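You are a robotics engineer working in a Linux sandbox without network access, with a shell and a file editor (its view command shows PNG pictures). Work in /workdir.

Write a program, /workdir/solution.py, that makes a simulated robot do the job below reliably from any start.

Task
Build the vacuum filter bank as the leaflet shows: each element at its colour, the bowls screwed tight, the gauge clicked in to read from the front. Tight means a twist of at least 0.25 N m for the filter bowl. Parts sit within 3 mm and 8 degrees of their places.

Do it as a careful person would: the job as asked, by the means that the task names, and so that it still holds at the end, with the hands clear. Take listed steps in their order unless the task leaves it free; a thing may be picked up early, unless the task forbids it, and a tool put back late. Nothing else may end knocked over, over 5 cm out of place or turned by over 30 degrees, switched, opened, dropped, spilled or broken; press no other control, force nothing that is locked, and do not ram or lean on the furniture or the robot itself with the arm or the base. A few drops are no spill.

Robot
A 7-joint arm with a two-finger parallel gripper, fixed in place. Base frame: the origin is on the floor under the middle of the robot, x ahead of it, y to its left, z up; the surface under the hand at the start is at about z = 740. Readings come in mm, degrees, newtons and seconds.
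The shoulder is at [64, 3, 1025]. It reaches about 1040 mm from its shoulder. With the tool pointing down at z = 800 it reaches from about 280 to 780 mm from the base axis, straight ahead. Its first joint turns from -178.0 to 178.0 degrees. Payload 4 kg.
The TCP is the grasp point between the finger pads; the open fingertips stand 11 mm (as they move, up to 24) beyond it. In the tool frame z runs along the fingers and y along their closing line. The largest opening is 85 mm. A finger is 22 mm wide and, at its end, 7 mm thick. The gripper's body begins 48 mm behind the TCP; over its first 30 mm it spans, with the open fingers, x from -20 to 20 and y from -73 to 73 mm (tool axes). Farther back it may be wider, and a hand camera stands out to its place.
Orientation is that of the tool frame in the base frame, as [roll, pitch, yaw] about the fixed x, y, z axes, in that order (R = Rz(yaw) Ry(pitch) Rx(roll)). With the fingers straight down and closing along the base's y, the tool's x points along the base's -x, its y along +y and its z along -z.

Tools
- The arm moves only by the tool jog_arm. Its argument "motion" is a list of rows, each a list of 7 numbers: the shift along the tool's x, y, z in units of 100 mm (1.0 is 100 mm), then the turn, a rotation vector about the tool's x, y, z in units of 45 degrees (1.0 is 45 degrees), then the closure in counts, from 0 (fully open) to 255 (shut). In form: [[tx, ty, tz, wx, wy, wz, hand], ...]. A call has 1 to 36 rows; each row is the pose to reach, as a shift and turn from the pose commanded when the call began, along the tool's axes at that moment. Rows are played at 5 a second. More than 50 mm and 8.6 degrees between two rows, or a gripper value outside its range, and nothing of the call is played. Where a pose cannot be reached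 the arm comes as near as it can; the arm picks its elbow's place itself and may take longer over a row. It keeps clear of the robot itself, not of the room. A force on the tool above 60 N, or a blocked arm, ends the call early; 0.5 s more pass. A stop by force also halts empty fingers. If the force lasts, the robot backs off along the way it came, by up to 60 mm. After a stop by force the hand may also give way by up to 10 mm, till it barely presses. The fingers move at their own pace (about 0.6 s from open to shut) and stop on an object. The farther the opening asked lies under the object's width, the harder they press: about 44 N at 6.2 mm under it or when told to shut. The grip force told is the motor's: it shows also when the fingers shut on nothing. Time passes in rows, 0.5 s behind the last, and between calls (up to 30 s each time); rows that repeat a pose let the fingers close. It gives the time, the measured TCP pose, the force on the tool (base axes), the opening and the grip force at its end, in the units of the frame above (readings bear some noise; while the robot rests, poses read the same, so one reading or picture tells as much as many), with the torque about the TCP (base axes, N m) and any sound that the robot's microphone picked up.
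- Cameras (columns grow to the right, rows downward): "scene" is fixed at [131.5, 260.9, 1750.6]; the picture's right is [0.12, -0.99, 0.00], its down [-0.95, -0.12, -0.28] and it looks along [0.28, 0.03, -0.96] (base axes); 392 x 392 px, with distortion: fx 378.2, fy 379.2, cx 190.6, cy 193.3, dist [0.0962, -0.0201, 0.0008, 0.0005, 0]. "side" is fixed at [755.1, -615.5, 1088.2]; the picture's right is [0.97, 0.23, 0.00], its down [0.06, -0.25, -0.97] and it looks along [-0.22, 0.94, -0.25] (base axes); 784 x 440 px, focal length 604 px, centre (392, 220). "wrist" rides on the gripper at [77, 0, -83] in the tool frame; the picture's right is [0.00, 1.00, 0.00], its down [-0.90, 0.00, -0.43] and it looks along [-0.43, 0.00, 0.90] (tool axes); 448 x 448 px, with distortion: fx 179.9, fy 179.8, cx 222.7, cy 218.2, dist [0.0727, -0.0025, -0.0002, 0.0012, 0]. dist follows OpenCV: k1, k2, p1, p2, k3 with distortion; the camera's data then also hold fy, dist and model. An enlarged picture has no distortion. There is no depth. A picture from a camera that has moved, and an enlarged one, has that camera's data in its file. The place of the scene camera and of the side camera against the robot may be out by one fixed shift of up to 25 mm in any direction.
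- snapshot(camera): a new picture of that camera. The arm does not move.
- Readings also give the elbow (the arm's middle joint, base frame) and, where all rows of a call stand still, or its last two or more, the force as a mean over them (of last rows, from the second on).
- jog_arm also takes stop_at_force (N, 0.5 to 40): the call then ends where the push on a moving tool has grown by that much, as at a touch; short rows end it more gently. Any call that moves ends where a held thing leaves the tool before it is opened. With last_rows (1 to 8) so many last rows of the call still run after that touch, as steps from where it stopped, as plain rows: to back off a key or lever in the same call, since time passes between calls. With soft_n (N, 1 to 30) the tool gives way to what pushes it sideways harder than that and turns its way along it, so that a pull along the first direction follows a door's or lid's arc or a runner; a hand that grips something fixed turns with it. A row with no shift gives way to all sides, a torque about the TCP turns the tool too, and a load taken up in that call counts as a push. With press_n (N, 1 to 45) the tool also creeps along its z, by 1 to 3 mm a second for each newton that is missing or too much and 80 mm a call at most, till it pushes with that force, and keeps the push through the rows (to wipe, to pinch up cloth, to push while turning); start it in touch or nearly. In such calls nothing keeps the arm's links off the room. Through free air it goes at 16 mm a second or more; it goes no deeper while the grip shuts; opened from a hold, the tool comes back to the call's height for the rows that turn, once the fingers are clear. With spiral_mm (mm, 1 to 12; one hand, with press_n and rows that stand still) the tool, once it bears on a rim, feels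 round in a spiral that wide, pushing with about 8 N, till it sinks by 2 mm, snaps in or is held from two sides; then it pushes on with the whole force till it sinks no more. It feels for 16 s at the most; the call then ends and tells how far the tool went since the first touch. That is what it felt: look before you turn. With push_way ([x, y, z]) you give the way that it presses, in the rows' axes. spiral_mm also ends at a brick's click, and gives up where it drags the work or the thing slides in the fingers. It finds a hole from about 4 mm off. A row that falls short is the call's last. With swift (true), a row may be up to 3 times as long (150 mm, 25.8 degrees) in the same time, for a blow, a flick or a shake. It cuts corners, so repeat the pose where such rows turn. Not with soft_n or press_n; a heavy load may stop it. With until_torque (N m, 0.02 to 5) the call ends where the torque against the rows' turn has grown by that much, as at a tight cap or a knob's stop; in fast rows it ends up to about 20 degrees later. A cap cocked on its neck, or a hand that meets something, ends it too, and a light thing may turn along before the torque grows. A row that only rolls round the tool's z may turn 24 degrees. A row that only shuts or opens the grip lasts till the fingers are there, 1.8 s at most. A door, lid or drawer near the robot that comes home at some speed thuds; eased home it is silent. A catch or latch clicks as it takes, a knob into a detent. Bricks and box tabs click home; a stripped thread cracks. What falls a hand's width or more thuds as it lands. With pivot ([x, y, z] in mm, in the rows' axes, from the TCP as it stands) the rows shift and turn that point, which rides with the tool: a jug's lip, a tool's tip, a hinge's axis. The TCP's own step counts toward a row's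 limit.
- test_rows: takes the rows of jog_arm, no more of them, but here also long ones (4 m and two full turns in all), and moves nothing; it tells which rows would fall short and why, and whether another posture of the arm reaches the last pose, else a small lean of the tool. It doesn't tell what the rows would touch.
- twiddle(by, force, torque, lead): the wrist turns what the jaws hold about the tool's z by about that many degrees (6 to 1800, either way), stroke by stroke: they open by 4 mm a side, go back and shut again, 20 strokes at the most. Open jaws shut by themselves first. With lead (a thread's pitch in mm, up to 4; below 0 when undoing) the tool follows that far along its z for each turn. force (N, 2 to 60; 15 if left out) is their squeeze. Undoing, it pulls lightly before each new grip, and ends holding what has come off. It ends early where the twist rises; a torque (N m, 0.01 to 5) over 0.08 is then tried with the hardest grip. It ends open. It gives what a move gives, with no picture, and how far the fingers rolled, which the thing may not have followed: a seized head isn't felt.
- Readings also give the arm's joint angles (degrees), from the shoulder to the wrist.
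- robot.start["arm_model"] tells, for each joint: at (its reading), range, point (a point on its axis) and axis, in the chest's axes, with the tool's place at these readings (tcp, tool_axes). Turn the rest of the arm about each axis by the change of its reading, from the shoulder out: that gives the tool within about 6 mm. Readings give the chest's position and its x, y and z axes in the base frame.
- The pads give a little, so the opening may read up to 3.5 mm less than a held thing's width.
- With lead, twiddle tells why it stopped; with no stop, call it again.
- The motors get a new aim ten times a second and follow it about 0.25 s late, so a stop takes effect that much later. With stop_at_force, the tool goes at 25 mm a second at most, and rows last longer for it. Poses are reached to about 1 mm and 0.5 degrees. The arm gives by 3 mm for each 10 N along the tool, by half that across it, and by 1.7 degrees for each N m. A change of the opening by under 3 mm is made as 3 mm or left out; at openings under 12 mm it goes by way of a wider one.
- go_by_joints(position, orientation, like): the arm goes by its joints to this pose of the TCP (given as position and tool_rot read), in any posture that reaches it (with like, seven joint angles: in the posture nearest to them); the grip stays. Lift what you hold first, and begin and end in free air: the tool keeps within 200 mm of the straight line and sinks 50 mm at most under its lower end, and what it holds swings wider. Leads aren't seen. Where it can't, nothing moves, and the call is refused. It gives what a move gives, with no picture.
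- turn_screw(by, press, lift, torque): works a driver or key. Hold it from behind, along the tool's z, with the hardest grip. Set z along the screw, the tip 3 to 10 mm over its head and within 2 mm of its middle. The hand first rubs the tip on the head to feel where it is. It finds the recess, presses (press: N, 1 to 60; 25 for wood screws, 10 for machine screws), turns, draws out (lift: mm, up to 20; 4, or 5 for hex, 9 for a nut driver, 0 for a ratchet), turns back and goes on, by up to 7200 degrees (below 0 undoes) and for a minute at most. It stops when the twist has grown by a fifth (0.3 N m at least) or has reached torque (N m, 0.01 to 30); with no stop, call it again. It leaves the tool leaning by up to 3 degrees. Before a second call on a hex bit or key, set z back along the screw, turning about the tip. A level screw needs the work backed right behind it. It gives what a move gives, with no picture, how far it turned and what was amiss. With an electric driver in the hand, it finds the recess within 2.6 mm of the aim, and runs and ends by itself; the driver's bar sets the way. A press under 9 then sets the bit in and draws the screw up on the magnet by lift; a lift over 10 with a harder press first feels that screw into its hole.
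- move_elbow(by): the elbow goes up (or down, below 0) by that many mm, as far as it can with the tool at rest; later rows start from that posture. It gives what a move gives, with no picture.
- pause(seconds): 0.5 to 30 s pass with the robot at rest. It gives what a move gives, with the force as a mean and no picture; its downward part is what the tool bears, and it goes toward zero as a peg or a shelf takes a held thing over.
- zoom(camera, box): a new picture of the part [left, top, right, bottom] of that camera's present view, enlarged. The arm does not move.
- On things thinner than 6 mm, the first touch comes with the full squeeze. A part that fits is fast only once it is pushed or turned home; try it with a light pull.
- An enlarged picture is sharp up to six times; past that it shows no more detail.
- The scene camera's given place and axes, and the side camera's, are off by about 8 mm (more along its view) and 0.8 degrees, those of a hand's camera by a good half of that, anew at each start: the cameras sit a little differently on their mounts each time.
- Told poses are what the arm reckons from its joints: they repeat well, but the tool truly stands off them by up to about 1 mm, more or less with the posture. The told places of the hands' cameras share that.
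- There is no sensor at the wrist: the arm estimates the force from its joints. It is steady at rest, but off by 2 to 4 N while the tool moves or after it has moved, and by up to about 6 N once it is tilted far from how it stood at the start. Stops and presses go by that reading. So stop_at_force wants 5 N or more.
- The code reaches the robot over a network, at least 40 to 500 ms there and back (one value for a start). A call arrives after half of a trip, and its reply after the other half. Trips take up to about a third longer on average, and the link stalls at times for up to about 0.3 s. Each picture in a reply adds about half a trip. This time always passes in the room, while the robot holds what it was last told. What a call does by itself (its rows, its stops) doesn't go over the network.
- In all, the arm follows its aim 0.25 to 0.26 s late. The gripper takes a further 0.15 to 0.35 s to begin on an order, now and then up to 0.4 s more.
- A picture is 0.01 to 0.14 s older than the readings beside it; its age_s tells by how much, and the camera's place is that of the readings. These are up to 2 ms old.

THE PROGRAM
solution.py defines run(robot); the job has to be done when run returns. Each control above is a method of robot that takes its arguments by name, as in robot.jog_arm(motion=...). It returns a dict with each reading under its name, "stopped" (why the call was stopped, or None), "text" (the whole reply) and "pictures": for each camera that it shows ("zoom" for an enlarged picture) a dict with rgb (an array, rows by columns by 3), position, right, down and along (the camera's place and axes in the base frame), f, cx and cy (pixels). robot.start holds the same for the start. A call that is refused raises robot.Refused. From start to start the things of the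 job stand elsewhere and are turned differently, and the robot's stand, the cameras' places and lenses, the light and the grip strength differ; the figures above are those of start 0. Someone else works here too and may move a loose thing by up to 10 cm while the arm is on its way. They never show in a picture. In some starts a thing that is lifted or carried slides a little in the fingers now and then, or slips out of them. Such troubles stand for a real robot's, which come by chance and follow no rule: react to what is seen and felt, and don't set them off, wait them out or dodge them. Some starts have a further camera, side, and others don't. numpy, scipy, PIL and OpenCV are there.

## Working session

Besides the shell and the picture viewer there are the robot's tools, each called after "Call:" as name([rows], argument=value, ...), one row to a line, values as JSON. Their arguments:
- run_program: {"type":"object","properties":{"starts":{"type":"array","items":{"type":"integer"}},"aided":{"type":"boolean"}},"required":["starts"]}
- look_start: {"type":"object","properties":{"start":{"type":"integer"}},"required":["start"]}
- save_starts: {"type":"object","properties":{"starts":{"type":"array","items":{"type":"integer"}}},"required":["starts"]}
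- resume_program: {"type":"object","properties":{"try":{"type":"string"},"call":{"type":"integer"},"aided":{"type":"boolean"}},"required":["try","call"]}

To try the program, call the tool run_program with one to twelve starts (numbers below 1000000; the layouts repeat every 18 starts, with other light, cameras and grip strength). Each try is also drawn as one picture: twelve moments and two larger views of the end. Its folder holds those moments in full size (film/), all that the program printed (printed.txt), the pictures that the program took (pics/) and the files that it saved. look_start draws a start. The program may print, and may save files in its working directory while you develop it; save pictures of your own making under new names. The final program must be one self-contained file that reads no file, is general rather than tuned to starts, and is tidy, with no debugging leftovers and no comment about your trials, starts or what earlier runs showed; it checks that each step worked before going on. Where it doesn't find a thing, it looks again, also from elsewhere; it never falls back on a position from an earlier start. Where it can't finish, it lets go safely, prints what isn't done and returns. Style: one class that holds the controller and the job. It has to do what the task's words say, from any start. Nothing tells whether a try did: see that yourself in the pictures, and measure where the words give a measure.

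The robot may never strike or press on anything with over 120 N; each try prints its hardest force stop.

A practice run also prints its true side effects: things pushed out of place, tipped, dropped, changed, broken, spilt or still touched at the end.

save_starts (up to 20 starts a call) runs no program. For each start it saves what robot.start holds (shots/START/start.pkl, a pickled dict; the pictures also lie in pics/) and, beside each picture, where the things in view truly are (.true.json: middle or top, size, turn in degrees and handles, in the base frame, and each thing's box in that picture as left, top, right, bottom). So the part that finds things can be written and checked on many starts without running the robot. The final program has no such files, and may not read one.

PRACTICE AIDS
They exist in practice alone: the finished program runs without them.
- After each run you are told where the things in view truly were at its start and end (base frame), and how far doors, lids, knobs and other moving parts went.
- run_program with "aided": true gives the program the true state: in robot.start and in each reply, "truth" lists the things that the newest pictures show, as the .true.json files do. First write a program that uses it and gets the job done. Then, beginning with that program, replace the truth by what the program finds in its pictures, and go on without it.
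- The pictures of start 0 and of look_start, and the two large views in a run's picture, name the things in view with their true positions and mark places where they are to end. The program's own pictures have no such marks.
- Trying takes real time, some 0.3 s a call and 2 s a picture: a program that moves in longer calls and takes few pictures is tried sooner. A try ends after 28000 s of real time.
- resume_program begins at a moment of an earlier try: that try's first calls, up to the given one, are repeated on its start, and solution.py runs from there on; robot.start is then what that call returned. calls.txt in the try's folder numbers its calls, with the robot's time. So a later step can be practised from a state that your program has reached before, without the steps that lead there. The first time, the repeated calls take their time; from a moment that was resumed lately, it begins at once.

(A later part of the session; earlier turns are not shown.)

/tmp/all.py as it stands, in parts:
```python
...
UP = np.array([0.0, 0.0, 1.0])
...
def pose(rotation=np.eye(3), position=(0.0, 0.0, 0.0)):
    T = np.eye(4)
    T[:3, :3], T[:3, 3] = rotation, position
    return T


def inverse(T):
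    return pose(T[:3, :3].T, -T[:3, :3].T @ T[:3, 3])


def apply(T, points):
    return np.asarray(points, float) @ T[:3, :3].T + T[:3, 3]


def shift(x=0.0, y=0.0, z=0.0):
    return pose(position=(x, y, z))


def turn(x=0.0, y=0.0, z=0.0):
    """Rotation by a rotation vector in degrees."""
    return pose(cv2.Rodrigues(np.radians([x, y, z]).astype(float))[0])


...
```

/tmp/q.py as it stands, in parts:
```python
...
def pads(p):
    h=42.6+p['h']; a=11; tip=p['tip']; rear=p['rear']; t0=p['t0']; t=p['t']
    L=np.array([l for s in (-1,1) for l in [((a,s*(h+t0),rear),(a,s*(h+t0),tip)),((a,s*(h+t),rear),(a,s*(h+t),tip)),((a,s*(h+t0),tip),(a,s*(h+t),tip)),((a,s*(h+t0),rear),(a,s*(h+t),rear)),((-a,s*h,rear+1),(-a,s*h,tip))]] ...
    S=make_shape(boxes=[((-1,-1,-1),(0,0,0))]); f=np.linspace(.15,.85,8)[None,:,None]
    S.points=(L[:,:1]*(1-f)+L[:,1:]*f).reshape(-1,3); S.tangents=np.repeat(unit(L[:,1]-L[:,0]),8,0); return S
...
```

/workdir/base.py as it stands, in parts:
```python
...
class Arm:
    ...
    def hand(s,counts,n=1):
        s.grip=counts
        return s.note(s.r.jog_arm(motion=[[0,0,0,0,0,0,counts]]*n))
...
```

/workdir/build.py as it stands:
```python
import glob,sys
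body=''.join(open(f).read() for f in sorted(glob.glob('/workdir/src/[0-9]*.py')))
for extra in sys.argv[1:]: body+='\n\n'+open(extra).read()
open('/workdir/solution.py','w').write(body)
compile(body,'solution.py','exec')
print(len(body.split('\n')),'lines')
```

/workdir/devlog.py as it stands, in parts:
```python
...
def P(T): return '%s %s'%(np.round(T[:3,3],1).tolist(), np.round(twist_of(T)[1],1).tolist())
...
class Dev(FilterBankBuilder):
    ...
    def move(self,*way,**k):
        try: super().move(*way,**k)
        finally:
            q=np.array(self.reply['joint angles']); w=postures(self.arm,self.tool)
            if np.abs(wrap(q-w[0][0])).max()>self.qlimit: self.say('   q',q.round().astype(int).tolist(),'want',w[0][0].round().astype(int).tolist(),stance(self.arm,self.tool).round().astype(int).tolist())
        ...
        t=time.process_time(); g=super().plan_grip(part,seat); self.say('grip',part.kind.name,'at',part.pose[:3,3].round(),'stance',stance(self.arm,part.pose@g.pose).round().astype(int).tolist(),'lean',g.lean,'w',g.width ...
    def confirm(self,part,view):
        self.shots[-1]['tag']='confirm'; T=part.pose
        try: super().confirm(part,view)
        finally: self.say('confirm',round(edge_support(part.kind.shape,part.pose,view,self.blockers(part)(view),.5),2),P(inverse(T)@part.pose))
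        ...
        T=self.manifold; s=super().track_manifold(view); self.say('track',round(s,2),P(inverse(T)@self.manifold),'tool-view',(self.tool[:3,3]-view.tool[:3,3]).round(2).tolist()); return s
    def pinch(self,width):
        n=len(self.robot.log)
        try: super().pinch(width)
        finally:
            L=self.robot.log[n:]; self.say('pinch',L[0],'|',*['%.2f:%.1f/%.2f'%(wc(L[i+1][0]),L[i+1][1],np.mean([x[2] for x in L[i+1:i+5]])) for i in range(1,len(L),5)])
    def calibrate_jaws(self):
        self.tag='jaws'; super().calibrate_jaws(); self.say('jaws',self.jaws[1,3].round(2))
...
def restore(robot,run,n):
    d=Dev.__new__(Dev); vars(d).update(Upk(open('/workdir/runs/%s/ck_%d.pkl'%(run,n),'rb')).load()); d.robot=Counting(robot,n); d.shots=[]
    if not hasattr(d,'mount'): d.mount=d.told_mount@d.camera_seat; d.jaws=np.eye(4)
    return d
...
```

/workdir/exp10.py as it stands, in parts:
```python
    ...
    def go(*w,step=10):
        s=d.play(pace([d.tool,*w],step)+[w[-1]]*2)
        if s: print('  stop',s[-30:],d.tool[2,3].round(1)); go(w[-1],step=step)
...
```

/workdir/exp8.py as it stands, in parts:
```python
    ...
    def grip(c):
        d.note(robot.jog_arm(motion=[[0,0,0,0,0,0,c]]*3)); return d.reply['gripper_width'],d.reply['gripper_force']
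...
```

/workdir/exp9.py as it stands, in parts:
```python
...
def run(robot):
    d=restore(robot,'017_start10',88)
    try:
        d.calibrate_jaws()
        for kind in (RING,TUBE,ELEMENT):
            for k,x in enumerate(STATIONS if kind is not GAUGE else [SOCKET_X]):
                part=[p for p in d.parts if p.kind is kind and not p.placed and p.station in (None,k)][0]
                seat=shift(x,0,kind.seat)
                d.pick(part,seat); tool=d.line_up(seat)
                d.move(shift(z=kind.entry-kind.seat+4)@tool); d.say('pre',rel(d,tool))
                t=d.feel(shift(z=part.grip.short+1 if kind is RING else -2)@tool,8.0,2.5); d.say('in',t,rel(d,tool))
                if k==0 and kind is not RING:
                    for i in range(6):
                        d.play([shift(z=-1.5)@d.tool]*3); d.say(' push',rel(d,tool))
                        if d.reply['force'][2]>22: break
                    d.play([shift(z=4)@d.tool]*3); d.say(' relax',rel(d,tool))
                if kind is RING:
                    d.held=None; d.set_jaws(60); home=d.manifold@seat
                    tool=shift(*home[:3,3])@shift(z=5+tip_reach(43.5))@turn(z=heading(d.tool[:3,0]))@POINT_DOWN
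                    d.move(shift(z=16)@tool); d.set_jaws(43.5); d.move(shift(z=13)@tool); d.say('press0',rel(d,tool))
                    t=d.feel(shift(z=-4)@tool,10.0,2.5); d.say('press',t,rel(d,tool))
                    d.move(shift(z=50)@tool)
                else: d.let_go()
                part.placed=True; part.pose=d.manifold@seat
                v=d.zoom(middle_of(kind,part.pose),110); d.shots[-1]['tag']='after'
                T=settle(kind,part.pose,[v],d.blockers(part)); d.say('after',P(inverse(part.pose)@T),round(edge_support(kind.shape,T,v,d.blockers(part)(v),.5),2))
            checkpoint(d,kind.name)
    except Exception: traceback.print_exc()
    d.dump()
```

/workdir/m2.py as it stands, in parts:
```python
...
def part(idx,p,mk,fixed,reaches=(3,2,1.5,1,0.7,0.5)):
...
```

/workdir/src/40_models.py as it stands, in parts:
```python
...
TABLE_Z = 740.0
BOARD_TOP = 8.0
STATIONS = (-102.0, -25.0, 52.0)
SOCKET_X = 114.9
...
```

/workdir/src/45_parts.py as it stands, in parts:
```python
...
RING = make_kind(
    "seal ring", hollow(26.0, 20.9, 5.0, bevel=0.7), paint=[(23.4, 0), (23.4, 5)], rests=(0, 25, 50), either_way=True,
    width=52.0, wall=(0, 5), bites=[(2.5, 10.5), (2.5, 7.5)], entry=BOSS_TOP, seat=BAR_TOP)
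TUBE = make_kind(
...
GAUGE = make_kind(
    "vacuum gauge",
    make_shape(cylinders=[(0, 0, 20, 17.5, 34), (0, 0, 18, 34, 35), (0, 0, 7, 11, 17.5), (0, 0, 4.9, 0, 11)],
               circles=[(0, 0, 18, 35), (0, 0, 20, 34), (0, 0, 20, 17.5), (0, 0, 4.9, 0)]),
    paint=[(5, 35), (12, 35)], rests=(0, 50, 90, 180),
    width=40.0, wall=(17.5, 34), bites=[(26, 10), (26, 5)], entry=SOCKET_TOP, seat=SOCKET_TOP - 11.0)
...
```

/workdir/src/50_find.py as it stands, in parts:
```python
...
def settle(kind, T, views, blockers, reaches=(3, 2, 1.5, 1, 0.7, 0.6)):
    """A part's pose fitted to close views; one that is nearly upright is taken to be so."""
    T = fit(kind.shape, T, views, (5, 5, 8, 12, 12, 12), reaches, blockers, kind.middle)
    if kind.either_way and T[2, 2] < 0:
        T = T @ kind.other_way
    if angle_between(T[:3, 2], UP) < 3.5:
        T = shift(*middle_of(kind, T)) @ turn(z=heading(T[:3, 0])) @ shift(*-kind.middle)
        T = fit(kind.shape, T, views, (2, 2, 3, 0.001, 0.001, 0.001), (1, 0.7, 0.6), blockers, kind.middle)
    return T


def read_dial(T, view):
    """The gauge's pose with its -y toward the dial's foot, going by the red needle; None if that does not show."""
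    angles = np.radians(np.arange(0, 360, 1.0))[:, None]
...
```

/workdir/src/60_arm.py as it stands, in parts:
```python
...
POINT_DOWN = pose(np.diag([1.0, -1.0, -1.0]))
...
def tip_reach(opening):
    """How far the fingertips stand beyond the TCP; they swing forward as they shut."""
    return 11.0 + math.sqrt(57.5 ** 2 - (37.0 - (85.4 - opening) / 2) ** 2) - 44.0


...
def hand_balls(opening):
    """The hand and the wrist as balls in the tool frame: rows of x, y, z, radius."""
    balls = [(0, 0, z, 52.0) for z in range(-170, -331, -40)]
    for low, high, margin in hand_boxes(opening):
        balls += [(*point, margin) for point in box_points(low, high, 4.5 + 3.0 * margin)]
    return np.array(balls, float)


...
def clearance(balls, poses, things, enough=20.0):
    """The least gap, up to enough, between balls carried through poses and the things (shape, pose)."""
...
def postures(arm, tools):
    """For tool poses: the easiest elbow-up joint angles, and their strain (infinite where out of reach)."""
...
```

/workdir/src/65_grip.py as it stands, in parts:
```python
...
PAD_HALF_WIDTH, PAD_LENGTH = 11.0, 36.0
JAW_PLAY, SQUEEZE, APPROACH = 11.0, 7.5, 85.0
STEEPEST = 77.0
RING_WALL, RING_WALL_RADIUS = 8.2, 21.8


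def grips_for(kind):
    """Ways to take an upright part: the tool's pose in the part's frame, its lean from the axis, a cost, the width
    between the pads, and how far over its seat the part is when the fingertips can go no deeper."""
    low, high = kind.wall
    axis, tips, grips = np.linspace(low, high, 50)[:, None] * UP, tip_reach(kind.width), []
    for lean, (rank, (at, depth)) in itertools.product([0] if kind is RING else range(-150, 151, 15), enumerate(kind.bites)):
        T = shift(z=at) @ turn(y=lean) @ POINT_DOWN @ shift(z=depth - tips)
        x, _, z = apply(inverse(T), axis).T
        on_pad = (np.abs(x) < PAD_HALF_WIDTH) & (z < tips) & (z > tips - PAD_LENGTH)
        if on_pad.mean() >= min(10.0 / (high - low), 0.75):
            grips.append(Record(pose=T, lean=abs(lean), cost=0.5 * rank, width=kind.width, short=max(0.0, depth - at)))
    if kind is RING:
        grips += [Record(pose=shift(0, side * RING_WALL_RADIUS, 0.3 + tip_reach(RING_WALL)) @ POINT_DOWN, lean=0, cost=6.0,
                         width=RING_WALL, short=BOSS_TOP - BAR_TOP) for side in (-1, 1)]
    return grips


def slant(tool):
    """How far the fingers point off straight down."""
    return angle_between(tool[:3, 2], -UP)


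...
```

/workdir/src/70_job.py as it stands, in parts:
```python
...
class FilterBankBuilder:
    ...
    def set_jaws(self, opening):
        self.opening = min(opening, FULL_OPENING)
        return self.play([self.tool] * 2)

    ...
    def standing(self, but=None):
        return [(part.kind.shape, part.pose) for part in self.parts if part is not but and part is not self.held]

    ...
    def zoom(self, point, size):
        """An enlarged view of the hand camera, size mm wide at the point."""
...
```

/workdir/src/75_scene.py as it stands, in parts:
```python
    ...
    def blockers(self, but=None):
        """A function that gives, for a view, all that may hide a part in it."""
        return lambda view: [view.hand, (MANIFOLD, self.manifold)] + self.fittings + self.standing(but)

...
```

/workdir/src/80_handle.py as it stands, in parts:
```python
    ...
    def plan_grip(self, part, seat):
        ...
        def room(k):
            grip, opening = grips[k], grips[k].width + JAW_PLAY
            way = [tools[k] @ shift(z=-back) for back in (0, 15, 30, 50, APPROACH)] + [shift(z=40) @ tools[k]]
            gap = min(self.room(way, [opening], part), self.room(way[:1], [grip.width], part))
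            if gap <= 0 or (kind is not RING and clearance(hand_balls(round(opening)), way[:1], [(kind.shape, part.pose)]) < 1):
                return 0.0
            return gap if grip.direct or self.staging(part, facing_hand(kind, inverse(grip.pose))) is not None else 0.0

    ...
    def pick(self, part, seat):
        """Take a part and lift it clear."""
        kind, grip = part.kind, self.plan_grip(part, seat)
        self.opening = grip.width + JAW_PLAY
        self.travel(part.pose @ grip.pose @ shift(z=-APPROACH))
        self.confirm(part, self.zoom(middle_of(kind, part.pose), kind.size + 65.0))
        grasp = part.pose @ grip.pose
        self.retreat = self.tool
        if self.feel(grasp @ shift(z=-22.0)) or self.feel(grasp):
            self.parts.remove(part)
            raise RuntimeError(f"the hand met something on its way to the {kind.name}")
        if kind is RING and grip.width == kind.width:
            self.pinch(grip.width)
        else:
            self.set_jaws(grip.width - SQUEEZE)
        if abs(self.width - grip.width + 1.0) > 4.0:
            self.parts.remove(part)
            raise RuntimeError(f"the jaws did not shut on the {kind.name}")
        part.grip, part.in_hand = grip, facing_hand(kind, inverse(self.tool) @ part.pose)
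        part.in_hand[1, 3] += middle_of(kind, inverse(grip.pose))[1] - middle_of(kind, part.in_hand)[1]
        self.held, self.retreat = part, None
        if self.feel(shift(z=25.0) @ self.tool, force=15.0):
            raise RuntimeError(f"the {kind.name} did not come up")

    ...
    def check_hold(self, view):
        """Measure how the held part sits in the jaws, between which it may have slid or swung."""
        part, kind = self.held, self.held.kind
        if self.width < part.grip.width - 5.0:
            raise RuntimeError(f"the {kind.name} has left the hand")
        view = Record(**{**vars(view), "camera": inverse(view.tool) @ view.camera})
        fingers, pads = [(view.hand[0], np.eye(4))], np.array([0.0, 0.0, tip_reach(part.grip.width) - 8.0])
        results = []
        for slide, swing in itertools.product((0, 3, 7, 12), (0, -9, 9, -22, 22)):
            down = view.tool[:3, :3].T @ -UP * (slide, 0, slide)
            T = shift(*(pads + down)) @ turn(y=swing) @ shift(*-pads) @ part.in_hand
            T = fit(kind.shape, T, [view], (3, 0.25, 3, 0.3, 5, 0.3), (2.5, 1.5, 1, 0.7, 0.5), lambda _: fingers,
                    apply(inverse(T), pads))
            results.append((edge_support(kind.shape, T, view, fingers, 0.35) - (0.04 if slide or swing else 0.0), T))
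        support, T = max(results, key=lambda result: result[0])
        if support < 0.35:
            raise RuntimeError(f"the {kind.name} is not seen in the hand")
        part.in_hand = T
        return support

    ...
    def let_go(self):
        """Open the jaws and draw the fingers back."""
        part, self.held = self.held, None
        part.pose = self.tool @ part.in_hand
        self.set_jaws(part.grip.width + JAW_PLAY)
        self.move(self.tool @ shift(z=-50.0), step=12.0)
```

Call:
run_program(starts=[11,12,16,10], aided=true)

```text
start 11: the program ran to its end; ended at 75 s after 35 calls; force stops 0; side effects: none; picture: runs/028_start11/film.png
truly, at the start (base frame, mm): filter manifold middle [479.0, -3.0, 770.0], turned -89.0 degrees; seal ring middle [382.0, 405.0, 760.0], turned 90.0 degrees; core tube middle [290.0, 297.0, 765.0], turned -68.0 degrees; white filter element middle [533.0, 265.0, 769.0], turned -103.0 degrees; seal ring middle [382.0, 320.0, 760.0], turned 90.0 degrees; core tube middle [483.0, 351.0, 773.0], turned -33.0 degrees; yellow filter element middle [536.0, 374.0, 769.0], turned -161.0 degrees; seal ring middle [382.0, 235.0, 760.0], turned 90.0 degrees; core tube middle [483.0, 259.0, 773.0], turned -172.0 degrees; green filter element middle [528.0, 320.0, 769.0], turned 90.0 degrees; filter bowl middle [494.0, -214.0, 782.0], turned 91.0 degrees; filter bowl middle [495.0, -299.0, 782.0], turned 91.0 degrees; filter bowl middle [496.0, -384.0, 782.0], turned 91.0 degrees; vacuum gauge middle [390.0, -301.0, 768.0], turned -89.0 degrees; parts board middle [448.0, 320.0, 750.0], turned -90.0 degrees; leaflet middle [770.0, 37.0, 873.0], turned -93.0 degrees
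truly, at the end (base frame, mm): filter manifold middle [479.0, -3.0, 770.0], turned -89.0 degrees; seal ring middle [382.0, 407.0, 760.0], turned 89.0 degrees; core tube middle [290.0, 297.0, 765.0], turned -68.0 degrees; white filter element middle [532.0, 266.0, 769.0], turned -103.0 degrees; seal ring middle [382.0, 322.0, 760.0], turned 89.0 degrees; core tube middle [483.0, 353.0, 773.0], turned -33.0 degrees; yellow filter element middle [536.0, 375.0, 769.0], turned -161.0 degrees; seal ring middle [382.0, 237.0, 760.0], turned 90.0 degrees; core tube middle [482.0, 261.0, 773.0], turned -172.0 degrees; green filter element middle [528.0, 321.0, 769.0], turned 90.0 degrees; filter bowl middle [494.0, -214.0, 782.0], turned 91.0 degrees; filter bowl middle [495.0, -299.0, 782.0], turned 91.0 degrees; filter bowl middle [496.0, -384.0, 782.0], turned 91.0 degrees; vacuum gauge middle [390.0, -301.0, 768.0], turned -89.0 degrees; parts board middle [448.0, 322.0, 750.0], turned -90.0 degrees
(30, 5, 0, 0, 0) False [0.1, 0.2, -0.3] shut off [0.2, -0.7, -1.1] F [-1.5, 4.0, 3.6] w 9.1
  swung rel [0.1, -19.1, 32.0] tilt 0 w 9.1/44.7
(30, 6, 0, 11, 0) False [0.5, -0.4, -0.6] shut off [0.6, -1.8, -1.3] F [-1.6, 3.1, 5.1] w 8.8
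  swung rel [-0.1, -19.1, 30.2] tilt 3 w 8.8/44.8
(35, 6, 0, 5, 0) False [0.0, -0.7, 0.2] shut off [0.4, -1.6, -0.9] F [-1.2, 2.1, 3.3] w 9.1
  swung rel [0.1, -18.5, 32.8] tilt 1 w 9.1/45.0

start 12: the program ran to its end; ended at 67 s after 35 calls; force stops 0; side effects: none; picture: runs/028_start12/film.png
truly, at the start (base frame, mm): filter manifold middle [421.0, 290.0, 770.0], turned -38.0 degrees; seal ring middle [90.0, 521.0, 760.0], turned 135.0 degrees; core tube middle [413.0, 706.0, 765.0], turned 149.0 degrees; white filter element middle [281.0, 516.0, 769.0], turned 69.0 degrees; seal ring middle [150.0, 461.0, 760.0], turned 135.0 degrees; core tube middle [224.0, 486.0, 773.0], turned 131.0 degrees; yellow filter element middle [158.0, 640.0, 769.0], turned 160.0 degrees; seal ring middle [210.0, 401.0, 760.0], turned 135.0 degrees; core tube middle [425.0, 496.0, 765.0], turned -120.0 degrees; green filter element middle [253.0, 564.0, 769.0], turned 135.0 degrees; filter bowl middle [614.0, 168.0, 782.0], turned 135.0 degrees; filter bowl middle [674.0, 108.0, 782.0], turned 135.0 degrees; filter bowl middle [734.0, 48.0, 782.0], turned 135.0 degrees; vacuum gauge middle [600.0, 34.0, 768.0], turned -45.0 degrees; parts board middle [197.0, 508.0, 750.0], turned -45.0 degrees
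truly, at the end (base frame, mm): filter manifold middle [421.0, 290.0, 770.0], turned -38.0 degrees; seal ring middle [90.0, 521.0, 760.0], turned 130.0 degrees; core tube middle [413.0, 706.0, 765.0], turned 149.0 degrees; white filter element middle [281.0, 516.0, 769.0], turned 69.0 degrees; seal ring middle [150.0, 461.0, 760.0], turned 134.0 degrees; core tube middle [224.0, 486.0, 773.0], turned 130.0 degrees; yellow filter element middle [157.0, 640.0, 769.0], turned 160.0 degrees; seal ring middle [209.0, 402.0, 760.0], turned 135.0 degrees; core tube middle [425.0, 496.0, 765.0], turned -120.0 degrees; green filter element middle [253.0, 565.0, 769.0], turned 135.0 degrees; filter bowl middle [614.0, 168.0, 782.0], turned 135.0 degrees; filter bowl middle [674.0, 108.0, 782.0], turned 135.0 degrees; filter bowl middle [734.0, 48.0, 782.0], turned 135.0 degrees; vacuum gauge middle [600.0, 34.0, 768.0], turned -45.0 degrees; parts board middle [196.0, 508.0, 750.0], turned -45.0 degrees
(30, 5, 0, 0, 0) False [0.4, -0.6, 0.2] shut off [0.2, -0.8, -0.5] F [-1.1, -1.6, 3.0] w 9.2
  swung rel [0.7, -18.4, 32.0] tilt 1 w 9.2/44.8
(35, 5, 0, 11, 0) False [0.3, -0.0, 0.1] shut off [0.4, -0.4, -0.2] F [-3.0, -1.4, 3.5] w 8.7
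  swung rel [0.2, -18.1, 32.4] tilt 0 w 8.7/45.4
(25, 5, 0, 5, 0) False [0.9, -0.3, 0.1] shut off [0.7, -1.1, -1.4] F [-2.6, -2.4, 4.0] w 8.7
  swung rel [0.2, -19.5, 30.1] tilt 2 w 8.7/44.9

start 16: the program ran to its end; ended at 74 s after 35 calls; force stops 0; side effects: none; picture: runs/028_start16/film.png
truly, at the start (base frame, mm): filter manifold middle [473.0, -126.0, 770.0], turned -91.0 degrees; seal ring middle [382.0, 255.0, 760.0], turned 90.0 degrees; core tube middle [609.0, 325.0, 765.0], turned -179.0 degrees; white filter element middle [541.0, 96.0, 769.0], turned 99.0 degrees; seal ring middle [382.0, 170.0, 760.0], turned 90.0 degrees; core tube middle [496.0, 125.0, 773.0], turned 159.0 degrees; yellow filter element middle [528.0, 255.0, 769.0], turned 90.0 degrees; seal ring middle [382.0, 85.0, 760.0], turned 90.0 degrees; core tube middle [609.0, 31.0, 765.0], turned -72.0 degrees; green filter element middle [542.0, 151.0, 769.0], turned 157.0 degrees; filter bowl middle [504.0, -363.0, 782.0], turned 89.0 degrees; filter bowl middle [503.0, -448.0, 782.0], turned 89.0 degrees; filter bowl middle [501.0, -533.0, 782.0], turned 89.0 degrees; vacuum gauge middle [398.0, -446.0, 768.0], turned -91.0 degrees; parts board middle [448.0, -447.0, 751.0], turned -91.0 degrees
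truly, at the end (base frame, mm): filter manifold middle [473.0, -126.0, 770.0], turned -91.0 degrees; seal ring middle [383.0, 256.0, 760.0], turned 89.0 degrees; core tube middle [609.0, 325.0, 765.0], turned -179.0 degrees; white filter element middle [541.0, 97.0, 769.0], turned 99.0 degrees; seal ring middle [382.0, 169.0, 760.0], turned 90.0 degrees; core tube middle [496.0, 126.0, 773.0], turned 159.0 degrees; yellow filter element middle [528.0, 255.0, 769.0], turned 90.0 degrees; seal ring middle [382.0, 85.0, 760.0], turned 90.0 degrees; core tube middle [609.0, 31.0, 765.0], turned -72.0 degrees; green filter element middle [542.0, 151.0, 769.0], turned 157.0 degrees; filter bowl middle [504.0, -363.0, 782.0], turned 89.0 degrees; filter bowl middle [503.0, -448.0, 782.0], turned 89.0 degrees; filter bowl middle [501.0, -533.0, 782.0], turned 89.0 degrees; vacuum gauge middle [398.0, -446.0, 768.0], turned -91.0 degrees; parts board middle [448.0, 171.0, 750.0], turned -90.0 degrees
(35, 5, 0, 11, 0) False [0.4, 0.2, 0.1] shut off [0.3, -0.6, -0.2] F [-0.9, 0.3, 2.6] w 8.8
  swung rel [-0.3, -18.6, 32.5] tilt 1 w 8.8/41.2
(30, 5, 1, 11, 0) False [0.1, 0.2, -0.5] shut off [0.4, -0.4, -0.9] F [-1.3, 0.1, 3.2] w 8.8
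  swung rel [-0.4, -19.1, 32.0] tilt 1 w 8.8/42.3
(30, 5, -1, 0, 0) False [0.3, 0.2, 0.0] shut off [0.3, -1.2, -0.6] F [0.3, -0.1, 1.6] w 9.1
  swung rel [-0.0, -19.1, 31.0] tilt 1 w 9.1/41.6

start 10: the program ran to its end; ended at 72 s after 35 calls; force stops 0; side effects: none; picture: runs/028_start10/film.png
truly, at the start (base frame, mm): filter manifold middle [447.0, -92.0, 770.0], turned -95.0 degrees; seal ring middle [382.0, 305.0, 760.0], turned 90.0 degrees; core tube middle [330.0, 304.0, 773.0], turned 171.0 degrees; white filter element middle [512.0, 167.0, 769.0], turned 44.0 degrees; seal ring middle [382.0, 220.0, 760.0], turned 90.0 degrees; core tube middle [456.0, 220.0, 773.0], turned 90.0 degrees; yellow filter element middle [531.0, 340.0, 769.0], turned 50.0 degrees; seal ring middle [382.0, 135.0, 760.0], turned 90.0 degrees; core tube middle [630.0, 66.0, 765.0], turned 76.0 degrees; green filter element middle [528.0, 220.0, 769.0], turned 90.0 degrees; filter bowl middle [503.0, -315.0, 782.0], turned 90.0 degrees; filter bowl middle [503.0, -400.0, 782.0], turned 90.0 degrees; filter bowl middle [503.0, -485.0, 782.0], turned 90.0 degrees; vacuum gauge middle [398.0, -400.0, 768.0], turned -90.0 degrees; parts board middle [448.0, 220.0, 750.0], turned -90.0 degrees; leaflet middle [783.0, -86.0, 873.0], turned -87.0 degrees
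truly, at the end (base frame, mm): filter manifold middle [447.0, -92.0, 770.0], turned -95.0 degrees; seal ring middle [382.0, 309.0, 771.0], turned 88.0 degrees; core tube middle [361.0, 325.0, 764.0], turned 81.0 degrees; white filter element middle [512.0, 168.0, 769.0], turned 44.0 degrees; seal ring middle [382.0, 221.0, 760.0], turned 89.0 degrees; core tube middle [456.0, 221.0, 773.0], turned 90.0 degrees; yellow filter element middle [531.0, 340.0, 769.0], turned 50.0 degrees; seal ring middle [381.0, 135.0, 760.0], turned 90.0 degrees; core tube middle [630.0, 66.0, 765.0], turned 76.0 degrees; green filter element middle [528.0, 220.0, 769.0], turned 90.0 degrees; filter bowl middle [503.0, -315.0, 782.0], turned 90.0 degrees; filter bowl middle [503.0, -400.0, 782.0], turned 90.0 degrees; filter bowl middle [503.0, -485.0, 782.0], turned 90.0 degrees; vacuum gauge middle [398.0, -400.0, 768.0], turned -90.0 degrees; parts board middle [448.0, 221.0, 750.0], turned -90.0 degrees
(20, 5, 0, 11, 0) False [0.0, 0.3, -0.9] shut off [0.2, -2.3, -1.7] F [-0.3, 2.9, 7.0] w 8.4
  swung rel [-0.3, -21.3, 27.2] tilt 5 w 8.0/29.6
(40, 6, 0, 5, 0) False [0.3, 0.1, -1.0] shut off [0.5, -0.0, -1.3] F [0.8, -1.0, -1.0] w 8.7
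  swung rel [-0.4, -16.8, 34.9] tilt 1 w 8.7/29.5
(25, 6, 0, 0, 0) False [0.7, -0.4, -0.7] shut off [0.2, -2.6, -1.7] F [1.3, 0.2, 4.9] w 9.1
  swung rel [-0.2, -20.8, 26.3] tilt 9 w 8.7/29.5
```

```bash
cd /workdir
python3 - <<'E'
p='/workdir/src/65_grip.py'; s=open(p).read()
old=s[s.index('def grips_for(kind):'):s.index('def slant(tool):')]
new='''def make_grip(T, width, cost, lean=0.0, short=0.0, slack=0.0):
    """A way to hold a part: the tool's pose in the part's frame and the width between the pads.

    lean: of the fingers from the part's axis.  short: how far over its seat the part has to be let go.
    slack: how far the rounded fingertips may seem to reach into what the part rests on.
    """
    return Record(pose=T, width=width, cost=cost, lean=lean, short=short, slack=slack, play=min(JAW_PLAY, width - 1.5))


def ring_grips():
    """A ring is taken by its wall, so that it stays round: on its stand with the outer finger slanting under it."""
    def by_wall(side, tilt, depth):
        return (shift(z=RING.height / 2) @ POINT_DOWN @ shift(y=23.3 * side) @ turn(x=tilt * side)
                @ shift(y=-1.5 * side, z=depth - tip_reach(RING_WALL)))

    return [grip for side in (-1, 1) for grip in (make_grip(by_wall(side, 32.0, 5.3), RING_WALL, 0.0, short=11.5, slack=3.0),
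                                                  make_grip(by_wall(side, 0.0, 2.2), RING_WALL, 3.0, short=25.5, slack=0.5))]


def grips_for(kind):
    """Ways to take a part."""
    if kind is RING:
        return ring_grips()
    low, high = kind.wall
    axis, tips, grips = np.linspace(low, high, 50)[:, None] * UP, tip_reach(kind.width), []
    for lean, (rank, (at, depth)) in itertools.product(range(-150, 151, 15), enumerate(kind.bites)):
        T = shift(z=at) @ turn(y=lean) @ POINT_DOWN @ shift(z=depth - tips)
        x, _, z = apply(inverse(T), axis).T
        on_pad = (np.abs(x) < PAD_HALF_WIDTH) & (z < tips) & (z > tips - PAD_LENGTH)
        if on_pad.mean() >= min(10.0 / (high - low), 0.75):
            grips.append(make_grip(T, kind.width, 0.5 * rank, abs(lean)))
    return grips


'''
s=s.replace(old,new).replace("RING_WALL, RING_WALL_RADIUS = 8.2, 21.8\n","RING_WALL = 9.0\n")
open(p,'w').write(s)
p='/workdir/src/45_parts.py'; s=open(p).read()
s=s.replace("bites=[(2.5, 10.5), (2.5, 7.5)]","bites=[]")
open(p,'w').write(s)
p='/workdir/src/80_handle.py'; s=open(p).read()
s=s[:s.index('    def pinch(self')]+s[s.index('    def confirm(self'):]
s=s.replace('''        if kind is RING and grip.width == kind.width:
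            self.pinch(grip.width)
        else:
            self.set_jaws(grip.width - SQUEEZE)
''','''        self.set_jaws(grip.width - SQUEEZE)
''')
s=s.replace("grips[k].width + JAW_PLAY","grips[k].width + grips[k].play").replace("part.grip.width + JAW_PLAY","part.grip.width + part.grip.play").replace("grip.width + JAW_PLAY","grip.width + grip.play")
s=s.replace("for back in (0, 15, 30, 50, APPROACH)]","for back in (grip.slack, 15, 30, 50, APPROACH)]")
s=s.replace('''        fingers, pads = [(view.hand[0], np.eye(4))], np.array([0.0, 0.0, tip_reach(part.grip.width) - 8.0])
''','''        fingers, pads = [(view.hand[0], np.eye(4))], np.array([0.0, 0.0, tip_reach(part.grip.width) - 6.0])
        spread = (2, 0.25, 1, 5, 5, 5) if kind is RING else (3, 0.25, 3, 0.3, 5, 0.3)
''').replace("(3, 0.25, 3, 0.3, 5, 0.3), (2.5,","spread, (2.5,")
open(p,'w').write(s)
p='/workdir/devlog.py'; s=open(p).read()
i=s.index("    def pinch(self"); j=s.index("    def calibrate_jaws")
s=s[:i]+s[j:]
open(p,'w').write(s)
p='/workdir/exp9.py'; s=open(p).read()
s=s.replace("d.move(shift(z=kind.entry-kind.seat+4)@tool)","d.move(shift(z=kind.entry-kind.seat+(8 if kind is RING else 4))@tool)")
s=s.replace("part.grip.short+1 if","part.grip.short if")
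s=s.replace("d.held=None; d.set_jaws(60); home=d.manifold@seat","d.let_go(); home=d.manifold@seat; d.zoom(home[:3,3],110)")
s=s.replace("d.move(shift(z=16)@tool); d.set_jaws(43.5); d.move(shift(z=13)@tool)","d.opening=43.5; d.move(shift(z=40)@tool); d.move(shift(z=13)@tool)")
open(p,'w').write(s)
E
python3 build.py devlog.py exp9.py
```

```text
1490 lines
```

Call:
resume_program(try="017_start10", call=88)

```text
start 10: the program ran to its end; ended at 255 s after 2 calls; force stops 0; side effects: none; picture: runs/029_start10/film.png
truly, at the start (base frame, mm): filter manifold middle [447.0, -92.0, 770.0], turned -95.0 degrees; seal ring middle [382.0, 305.0, 760.0], turned 90.0 degrees; core tube middle [330.0, 304.0, 773.0], turned 171.0 degrees; white filter element middle [512.0, 167.0, 769.0], turned 44.0 degrees; seal ring middle [382.0, 220.0, 760.0], turned 90.0 degrees; core tube middle [456.0, 220.0, 773.0], turned 90.0 degrees; yellow filter element middle [531.0, 340.0, 769.0], turned 50.0 degrees; seal ring middle [382.0, 135.0, 760.0], turned 90.0 degrees; core tube middle [630.0, 66.0, 765.0], turned 76.0 degrees; green filter element middle [528.0, 220.0, 769.0], turned 90.0 degrees; filter bowl middle [503.0, -315.0, 782.0], turned 90.0 degrees; filter bowl middle [503.0, -400.0, 782.0], turned 90.0 degrees; filter bowl middle [503.0, -485.0, 782.0], turned 90.0 degrees; vacuum gauge middle [398.0, -400.0, 768.0], turned -90.0 degrees; parts board middle [448.0, 220.0, 750.0], turned -90.0 degrees; leaflet middle [783.0, -86.0, 873.0], turned -87.0 degrees
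truly, at the end (base frame, mm): filter manifold middle [447.0, -92.0, 770.0], turned -95.0 degrees; seal ring middle [382.0, 305.0, 760.0], turned 90.0 degrees; core tube middle [330.0, 304.0, 773.0], turned 171.0 degrees; white filter element middle [512.0, 167.0, 769.0], turned 44.0 degrees; seal ring middle [382.0, 220.0, 760.0], turned 90.0 degrees; core tube middle [456.0, 220.0, 773.0], turned 90.0 degrees; yellow filter element middle [531.0, 340.0, 769.0], turned 50.0 degrees; seal ring middle [382.0, 135.0, 760.0], turned 90.0 degrees; core tube middle [630.0, 66.0, 765.0], turned 76.0 degrees; green filter element middle [528.0, 220.0, 769.0], turned 90.0 degrees; filter bowl middle [503.0, -315.0, 782.0], turned 90.0 degrees; filter bowl middle [503.0, -400.0, 782.0], turned 90.0 degrees; filter bowl middle [503.0, -485.0, 782.0], turned 90.0 degrees; vacuum gauge middle [398.0, -400.0, 768.0], turned -90.0 degrees; parts board middle [448.0, 220.0, 750.0], turned -90.0 degrees; leaflet middle [783.0, -86.0, 873.0], turned -87.0 degrees
[  254 #0] jaws -0.81
Traceback (most recent call last):
  File "solution.py", line 1469, in run
    d.pick(part,seat); tool=d.line_up(seat)
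    ~~~~~~^^^^^^^^^^^
  File "solution.py", line 1215, in pick
    kind, grip = part.kind, self.plan_grip(part, seat)
                            ~~~~~~~~~~~~~~^^^^^^^^^^^^
  File "solution.py", line 1411, in plan_grip
    t=time.process_time(); g=super().plan_grip(part,seat); self.say('grip',part.kind.name,'at',part.pose[:3,3].round(),'stance',stance(self.arm,part.pose@g.pose).round().astype(int).tolist(),'lean',g.lean,'w',g.width,g.direct,'%.1fs'%(time.process_time()-t)); return g
                             ~~~~~~~~~~~~~~~~~^^^^^^^^^^^
  File "solution.py", line 1210, in plan_grip
    raise RuntimeError(f"no way to take the {kind.name}")
RuntimeError: no way to take the seal ring
```

```bash
cd /workdir; cat runs/029_start10/printed.txt | cut -c1-170 | grep -v track | head -90
```

```text
[  254 #0] jaws -0.81
Traceback (most recent call last):
  File "solution.py", line 1469, in run
    d.pick(part,seat); tool=d.line_up(seat)
    ~~~~~~^^^^^^^^^^^
  File "solution.py", line 1215, in pick
    kind, grip = part.kind, self.plan_grip(part, seat)
                            ~~~~~~~~~~~~~~^^^^^^^^^^^^
  File "solution.py", line 1411, in plan_grip
    t=time.process_time(); g=super().plan_grip(part,seat); self.say('grip',part.kind.name,'at',part.pose[:3,3].round(),'stance',stance(self.arm,part.pose@g.pose).round().
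                             ~~~~~~~~~~~~~~~~~^^^^^^^^^^^
  File "solution.py", line 1210, in plan_grip
    raise RuntimeError(f"no way to take the {kind.name}")
RuntimeError: no way to take the seal ring
```

```bash
cd /workdir; cat > off.py <<'E'
import sys,os
os.system('cd /workdir; python3 - <<X\nimport glob\nopen("/tmp/off_all.py","w").write("".join(open(f).read() for f in sorted(glob.glob("/workdir/src/[0-9]*.py")))+"\\n\\n"+open("/workdir/devlog.py").read())\nX')
exec(compile(open('/tmp/off_all.py').read(),'/tmp/off_all.py','exec'))
class NoRobot: start={}; Refused=Exception
def ck(run,n): return restore(NoRobot(),run,n)
E
cat > t12.py <<'E'
exec(open('/workdir/off.py').read())
d=ck('017_start10',88); part=[p for p in d.parts if p.kind is RING][0]
print(part.pose.round(2)); print([P(T) for _,T in d.fittings])
for g in ring_grips()[:2]:
  for spin in range(0,360,45):
    t=part.pose@turn(z=spin)@g.pose
    print(spin,[round(clearance(hand_balls(round(o)),[t@shift(z=-g.slack)],th),1) for o in (9,16.5) for th in (d.boards,d.fittings,d.standing(part))],postures(d.arm,t)[1].round(1))
E
python3 t12.py
```

```text
[[-4.9000e-01  8.7000e-01 -0.0000e+00  3.8208e+02]
 [-8.7000e-01 -4.9000e-01  0.0000e+00  2.1994e+02]
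 [ 0.0000e+00  0.0000e+00  1.0000e+00  7.5680e+02]
 [ 0.0000e+00  0.0000e+00  0.0000e+00  1.0000e+00]]
['[448.9, -401.0, 740.0] [-0.0, -0.0, -90.5]', '[447.4, 219.7, 740.0] [0.0, 0.0, -90.5]']
0 [4.0, -0.1, 1.5, 2.2, 1.4, 1.5] [0.9]
45 [4.0, -0.3, -10.0, 2.2, 1.4, -9.9] [0.6]
90 [4.0, -0.5, 8.0, 2.2, 1.4, 6.2] [0.4]
135 [4.0, -0.5, -3.0, 2.2, 1.4, -3.0] [0.3]
180 [4.0, -0.5, 17.6, 2.2, 1.4, 17.6] [0.9]
225 [4.0, -0.5, 20.0, 2.2, 1.4, 20.0] [inf]
270 [4.0, -0.5, 8.5, 2.2, 1.4, 6.7] [inf]
315 [4.0, -0.4, 8.4, 2.2, 1.4, 6.5] [1.1]
0 [9.6, -2.6, 13.9, 9.6, -2.6, 13.0] [1.4]
45 [9.6, -2.6, 5.7, 9.6, -2.6, 2.6] [0.8]
90 [9.6, -2.6, 20.0, 9.6, -2.6, 19.2] [0.4]
135 [9.6, -2.6, 18.0, 9.6, -2.6, 14.9] [0.2]
180 [9.6, -2.6, 20.0, 9.6, -2.6, 20.0] [0.3]
225 [9.6, -2.6, 20.0, 9.6, -2.6, 20.0] [0.7]
270 [9.6, -2.6, 20.0, 9.6, -2.6, 19.1] [1.1]
315 [9.6, -2.6, 18.2, 9.6, -2.6, 14.9] [1.7]
```

```bash
cd /workdir; python3 - <<'E'
p='/workdir/src/50_find.py'; s=open(p).read()
s=s.replace('''(1, 0.7, 0.6), blockers, kind.middle)
    return T
''','''(1, 0.7, 0.6), blockers, kind.middle)
        for level in (TABLE_Z, TABLE_Z + BOARD_TOP, TABLE_Z + STAND_TOP):
            if abs(T[2, 3] - level) < 1.8:
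                T[2, 3] = level
    return T
''').replace("one that is nearly upright is taken to be so.","one that is nearly upright on a level is taken to be so.")
open(p,'w').write(s)
p='/workdir/src/40_models.py'; s=open(p).read()
s=s.replace("BOARD_TOP = 8.0\n","BOARD_TOP, STAND_TOP = 8.0, 18.0\n")
open(p,'w').write(s)
p='/workdir/src/65_grip.py'; s=open(p).read()
s=s.replace("short=11.5, slack=3.0","short=11.5, slack=4.0")
open(p,'w').write(s)
p='/workdir/exp9.py'; s=open(p).read()
s=s.replace("        d.calibrate_jaws()\n","        d.calibrate_jaws()\n        for p in d.parts: p.pose=settle(p.kind,p.pose,p.views,d.blockers(p)) if p.kind is not GAUGE else p.pose\n")
open(p,'w').write(s)
E
python3 build.py devlog.py exp9.py
```

```text
1494 lines
```

Call:
resume_program(try="017_start10", call=88)

```text
start 10: the program ran to its end; ended at 311 s after 28 calls; force stops 0; side effects: bank seal2 is still touched; picture: runs/030_start10/film.png
truly, at the start (base frame, mm): filter manifold middle [447.0, -92.0, 770.0], turned -95.0 degrees; seal ring middle [382.0, 305.0, 760.0], turned 90.0 degrees; core tube middle [330.0, 304.0, 773.0], turned 171.0 degrees; white filter element middle [512.0, 167.0, 769.0], turned 44.0 degrees; seal ring middle [382.0, 220.0, 760.0], turned 90.0 degrees; core tube middle [456.0, 220.0, 773.0], turned 90.0 degrees; yellow filter element middle [531.0, 340.0, 769.0], turned 50.0 degrees; seal ring middle [382.0, 135.0, 760.0], turned 90.0 degrees; core tube middle [630.0, 66.0, 765.0], turned 76.0 degrees; green filter element middle [528.0, 220.0, 769.0], turned 90.0 degrees; filter bowl middle [503.0, -315.0, 782.0], turned 90.0 degrees; filter bowl middle [503.0, -400.0, 782.0], turned 90.0 degrees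; filter bowl middle [503.0, -485.0, 782.0], turned 90.0 degrees; vacuum gauge middle [398.0, -400.0, 768.0], turned -90.0 degrees; parts board middle [448.0, 220.0, 750.0], turned -90.0 degrees; leaflet middle [783.0, -86.0, 873.0], turned -87.0 degrees
truly, at the end (base frame, mm): filter manifold middle [447.0, -92.0, 770.0], turned -95.0 degrees; seal ring middle [382.0, 305.0, 760.0], turned 90.0 degrees; core tube middle [330.0, 304.0, 773.0], turned 171.0 degrees; white filter element middle [512.0, 167.0, 769.0], turned 44.0 degrees; seal ring middle [456.0, 10.0, 772.0], turned 29.0 degrees; core tube middle [456.0, 220.0, 773.0], turned 90.0 degrees; yellow filter element middle [531.0, 340.0, 769.0], turned 50.0 degrees; seal ring middle [382.0, 135.0, 785.0], turned 90.0 degrees; core tube middle [630.0, 66.0, 765.0], turned 76.0 degrees; green filter element middle [528.0, 220.0, 769.0], turned 90.0 degrees; filter bowl middle [503.0, -315.0, 782.0], turned 90.0 degrees; filter bowl middle [503.0, -400.0, 782.0], turned 90.0 degrees; filter bowl middle [503.0, -485.0, 782.0], turned 90.0 degrees; vacuum gauge middle [398.0, -400.0, 768.0], turned -90.0 degrees; parts board middle [448.0, 220.0, 750.0], turned -90.0 degrees; leaflet middle [783.0, -86.0, 873.0], turned -87.0 degrees
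[  254 #0] jaws -0.88
[  254 #0] grip seal ring at [382. 220. 758.] stance [30, 393, 778, 32, 4, 8] lean 0.0 w 9.0 True 0.3s
[  260 #1] confirm 0.67 [-0.0, -0.0, 0.0] [0.0, 0.0, -0.0]
[  276 #2] hold 0.74 foot moved [0.32, 0.06, 0.56] y -18.22 swing [-0.6, 0.8, 0.0] w 8.7 29.9
[  276 #2] track 0.86 [-0.8, -0.5, 0.4] [-0.0, 0.0, 0.1] tool-view [0.09, 0.7, 0.1]
[  278 #3] hold 0.77 foot moved [-0.18, -0.11, 0.35] y -18.33 swing [0.0, -0.2, -0.0] w 8.7 29.5
[  278 #3] track 0.86 [-0.2, -0.1, 0.1] [-0.0, -0.0, -0.0] tool-view [0.31, 0.65, -0.36]
[  280 #3] pre off [-0.3, -12.2, -18.6] rot [-0.0, -0.3, 0.0] F [-0.3, -2.3, -1.3] T [0.46, -0.11, 0.61] w 8.7/29.7
[  282 #3] in False off [0.3, -6.4, -10.0] rot [-0.0, -0.3, 0.0] F [0.9, -1.2, -1.9] T [0.33, 0.08, 0.34] w 8.7/29.5
[  290 #4] press0 off [-0.2, 0.4, -13.0] rot [-0.1, -0.2, -0.0] F [2.2, 0.6, 2.1] T [-0.05, 0.29, 0.1] w 43.7/0.0
[  292 #4] press False off [-0.2, -0.1, 1.1] rot [-0.0, 0.2, -0.0] F [-1.8, -0.5, 8.9] T [0.34, -0.19, 0.16] w 44.1/1.8
[  294 #5] after [-0.1, -0.3, -1.2] [-0.1, 0.1, 0.0] 0.92
[  294 #5] grip seal ring at [382. 135. 758.] stance [19, 374, 778, 20, 25, 52] lean 0.0 w 9.0 True 0.2s
[  300 #6] confirm 0.72 [-0.0, 0.0, 0.0] [0.0, -0.0, -0.0]
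Traceback (most recent call last):
  File "solution.py", line 1473, in run
    d.pick(part,seat); tool=d.line_up(seat)
                            ~~~~~~~~~^^^^^^
  File "solution.py", line 1358, in line_up
    self.travel(shift(z=12.0) @ lift @ tool)
                ~~~~~~~~~~~~~~~~~~~~~^~~~~~
ValueError: matmul: Input operand 1 does not have enough dimensions (has 0, gufunc core with signature (n?,k),(k,m?)->(n?,m?) requires 1)
```

```bash
cd /workdir; cat runs/030_start10/printed.txt | cut -c1-170 | grep -v track | head -90
```

```text
[  254 #0] jaws -0.88
[  254 #0] grip seal ring at [382. 220. 758.] stance [30, 393, 778, 32, 4, 8] lean 0.0 w 9.0 True 0.3s
[  260 #1] confirm 0.67 [-0.0, -0.0, 0.0] [0.0, 0.0, -0.0]
[  276 #2] hold 0.74 foot moved [0.32, 0.06, 0.56] y -18.22 swing [-0.6, 0.8, 0.0] w 8.7 29.9
[  278 #3] hold 0.77 foot moved [-0.18, -0.11, 0.35] y -18.33 swing [0.0, -0.2, -0.0] w 8.7 29.5
[  280 #3] pre off [-0.3, -12.2, -18.6] rot [-0.0, -0.3, 0.0] F [-0.3, -2.3, -1.3] T [0.46, -0.11, 0.61] w 8.7/29.7
[  282 #3] in False off [0.3, -6.4, -10.0] rot [-0.0, -0.3, 0.0] F [0.9, -1.2, -1.9] T [0.33, 0.08, 0.34] w 8.7/29.5
[  290 #4] press0 off [-0.2, 0.4, -13.0] rot [-0.1, -0.2, -0.0] F [2.2, 0.6, 2.1] T [-0.05, 0.29, 0.1] w 43.7/0.0
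[  292 #4] press False off [-0.2, -0.1, 1.1] rot [-0.0, 0.2, -0.0] F [-1.8, -0.5, 8.9] T [0.34, -0.19, 0.16] w 44.1/1.8
[  294 #5] after [-0.1, -0.3, -1.2] [-0.1, 0.1, 0.0] 0.92
[  294 #5] grip seal ring at [382. 135. 758.] stance [19, 374, 778, 20, 25, 52] lean 0.0 w 9.0 True 0.2s
[  300 #6] confirm 0.72 [-0.0, 0.0, 0.0] [0.0, -0.0, -0.0]
Traceback (most recent call last):
  File "solution.py", line 1473, in run
    d.pick(part,seat); tool=d.line_up(seat)
                            ~~~~~~~~~^^^^^^
  File "solution.py", line 1358, in line_up
    self.travel(shift(z=12.0) @ lift @ tool)
                ~~~~~~~~~~~~~~~~~~~~~^~~~~~
ValueError: matmul: Input operand 1 does not have enough dimensions (has 0, gufunc core with signature (n?,k),(k,m?)->(n?,m?) requires 1)
```

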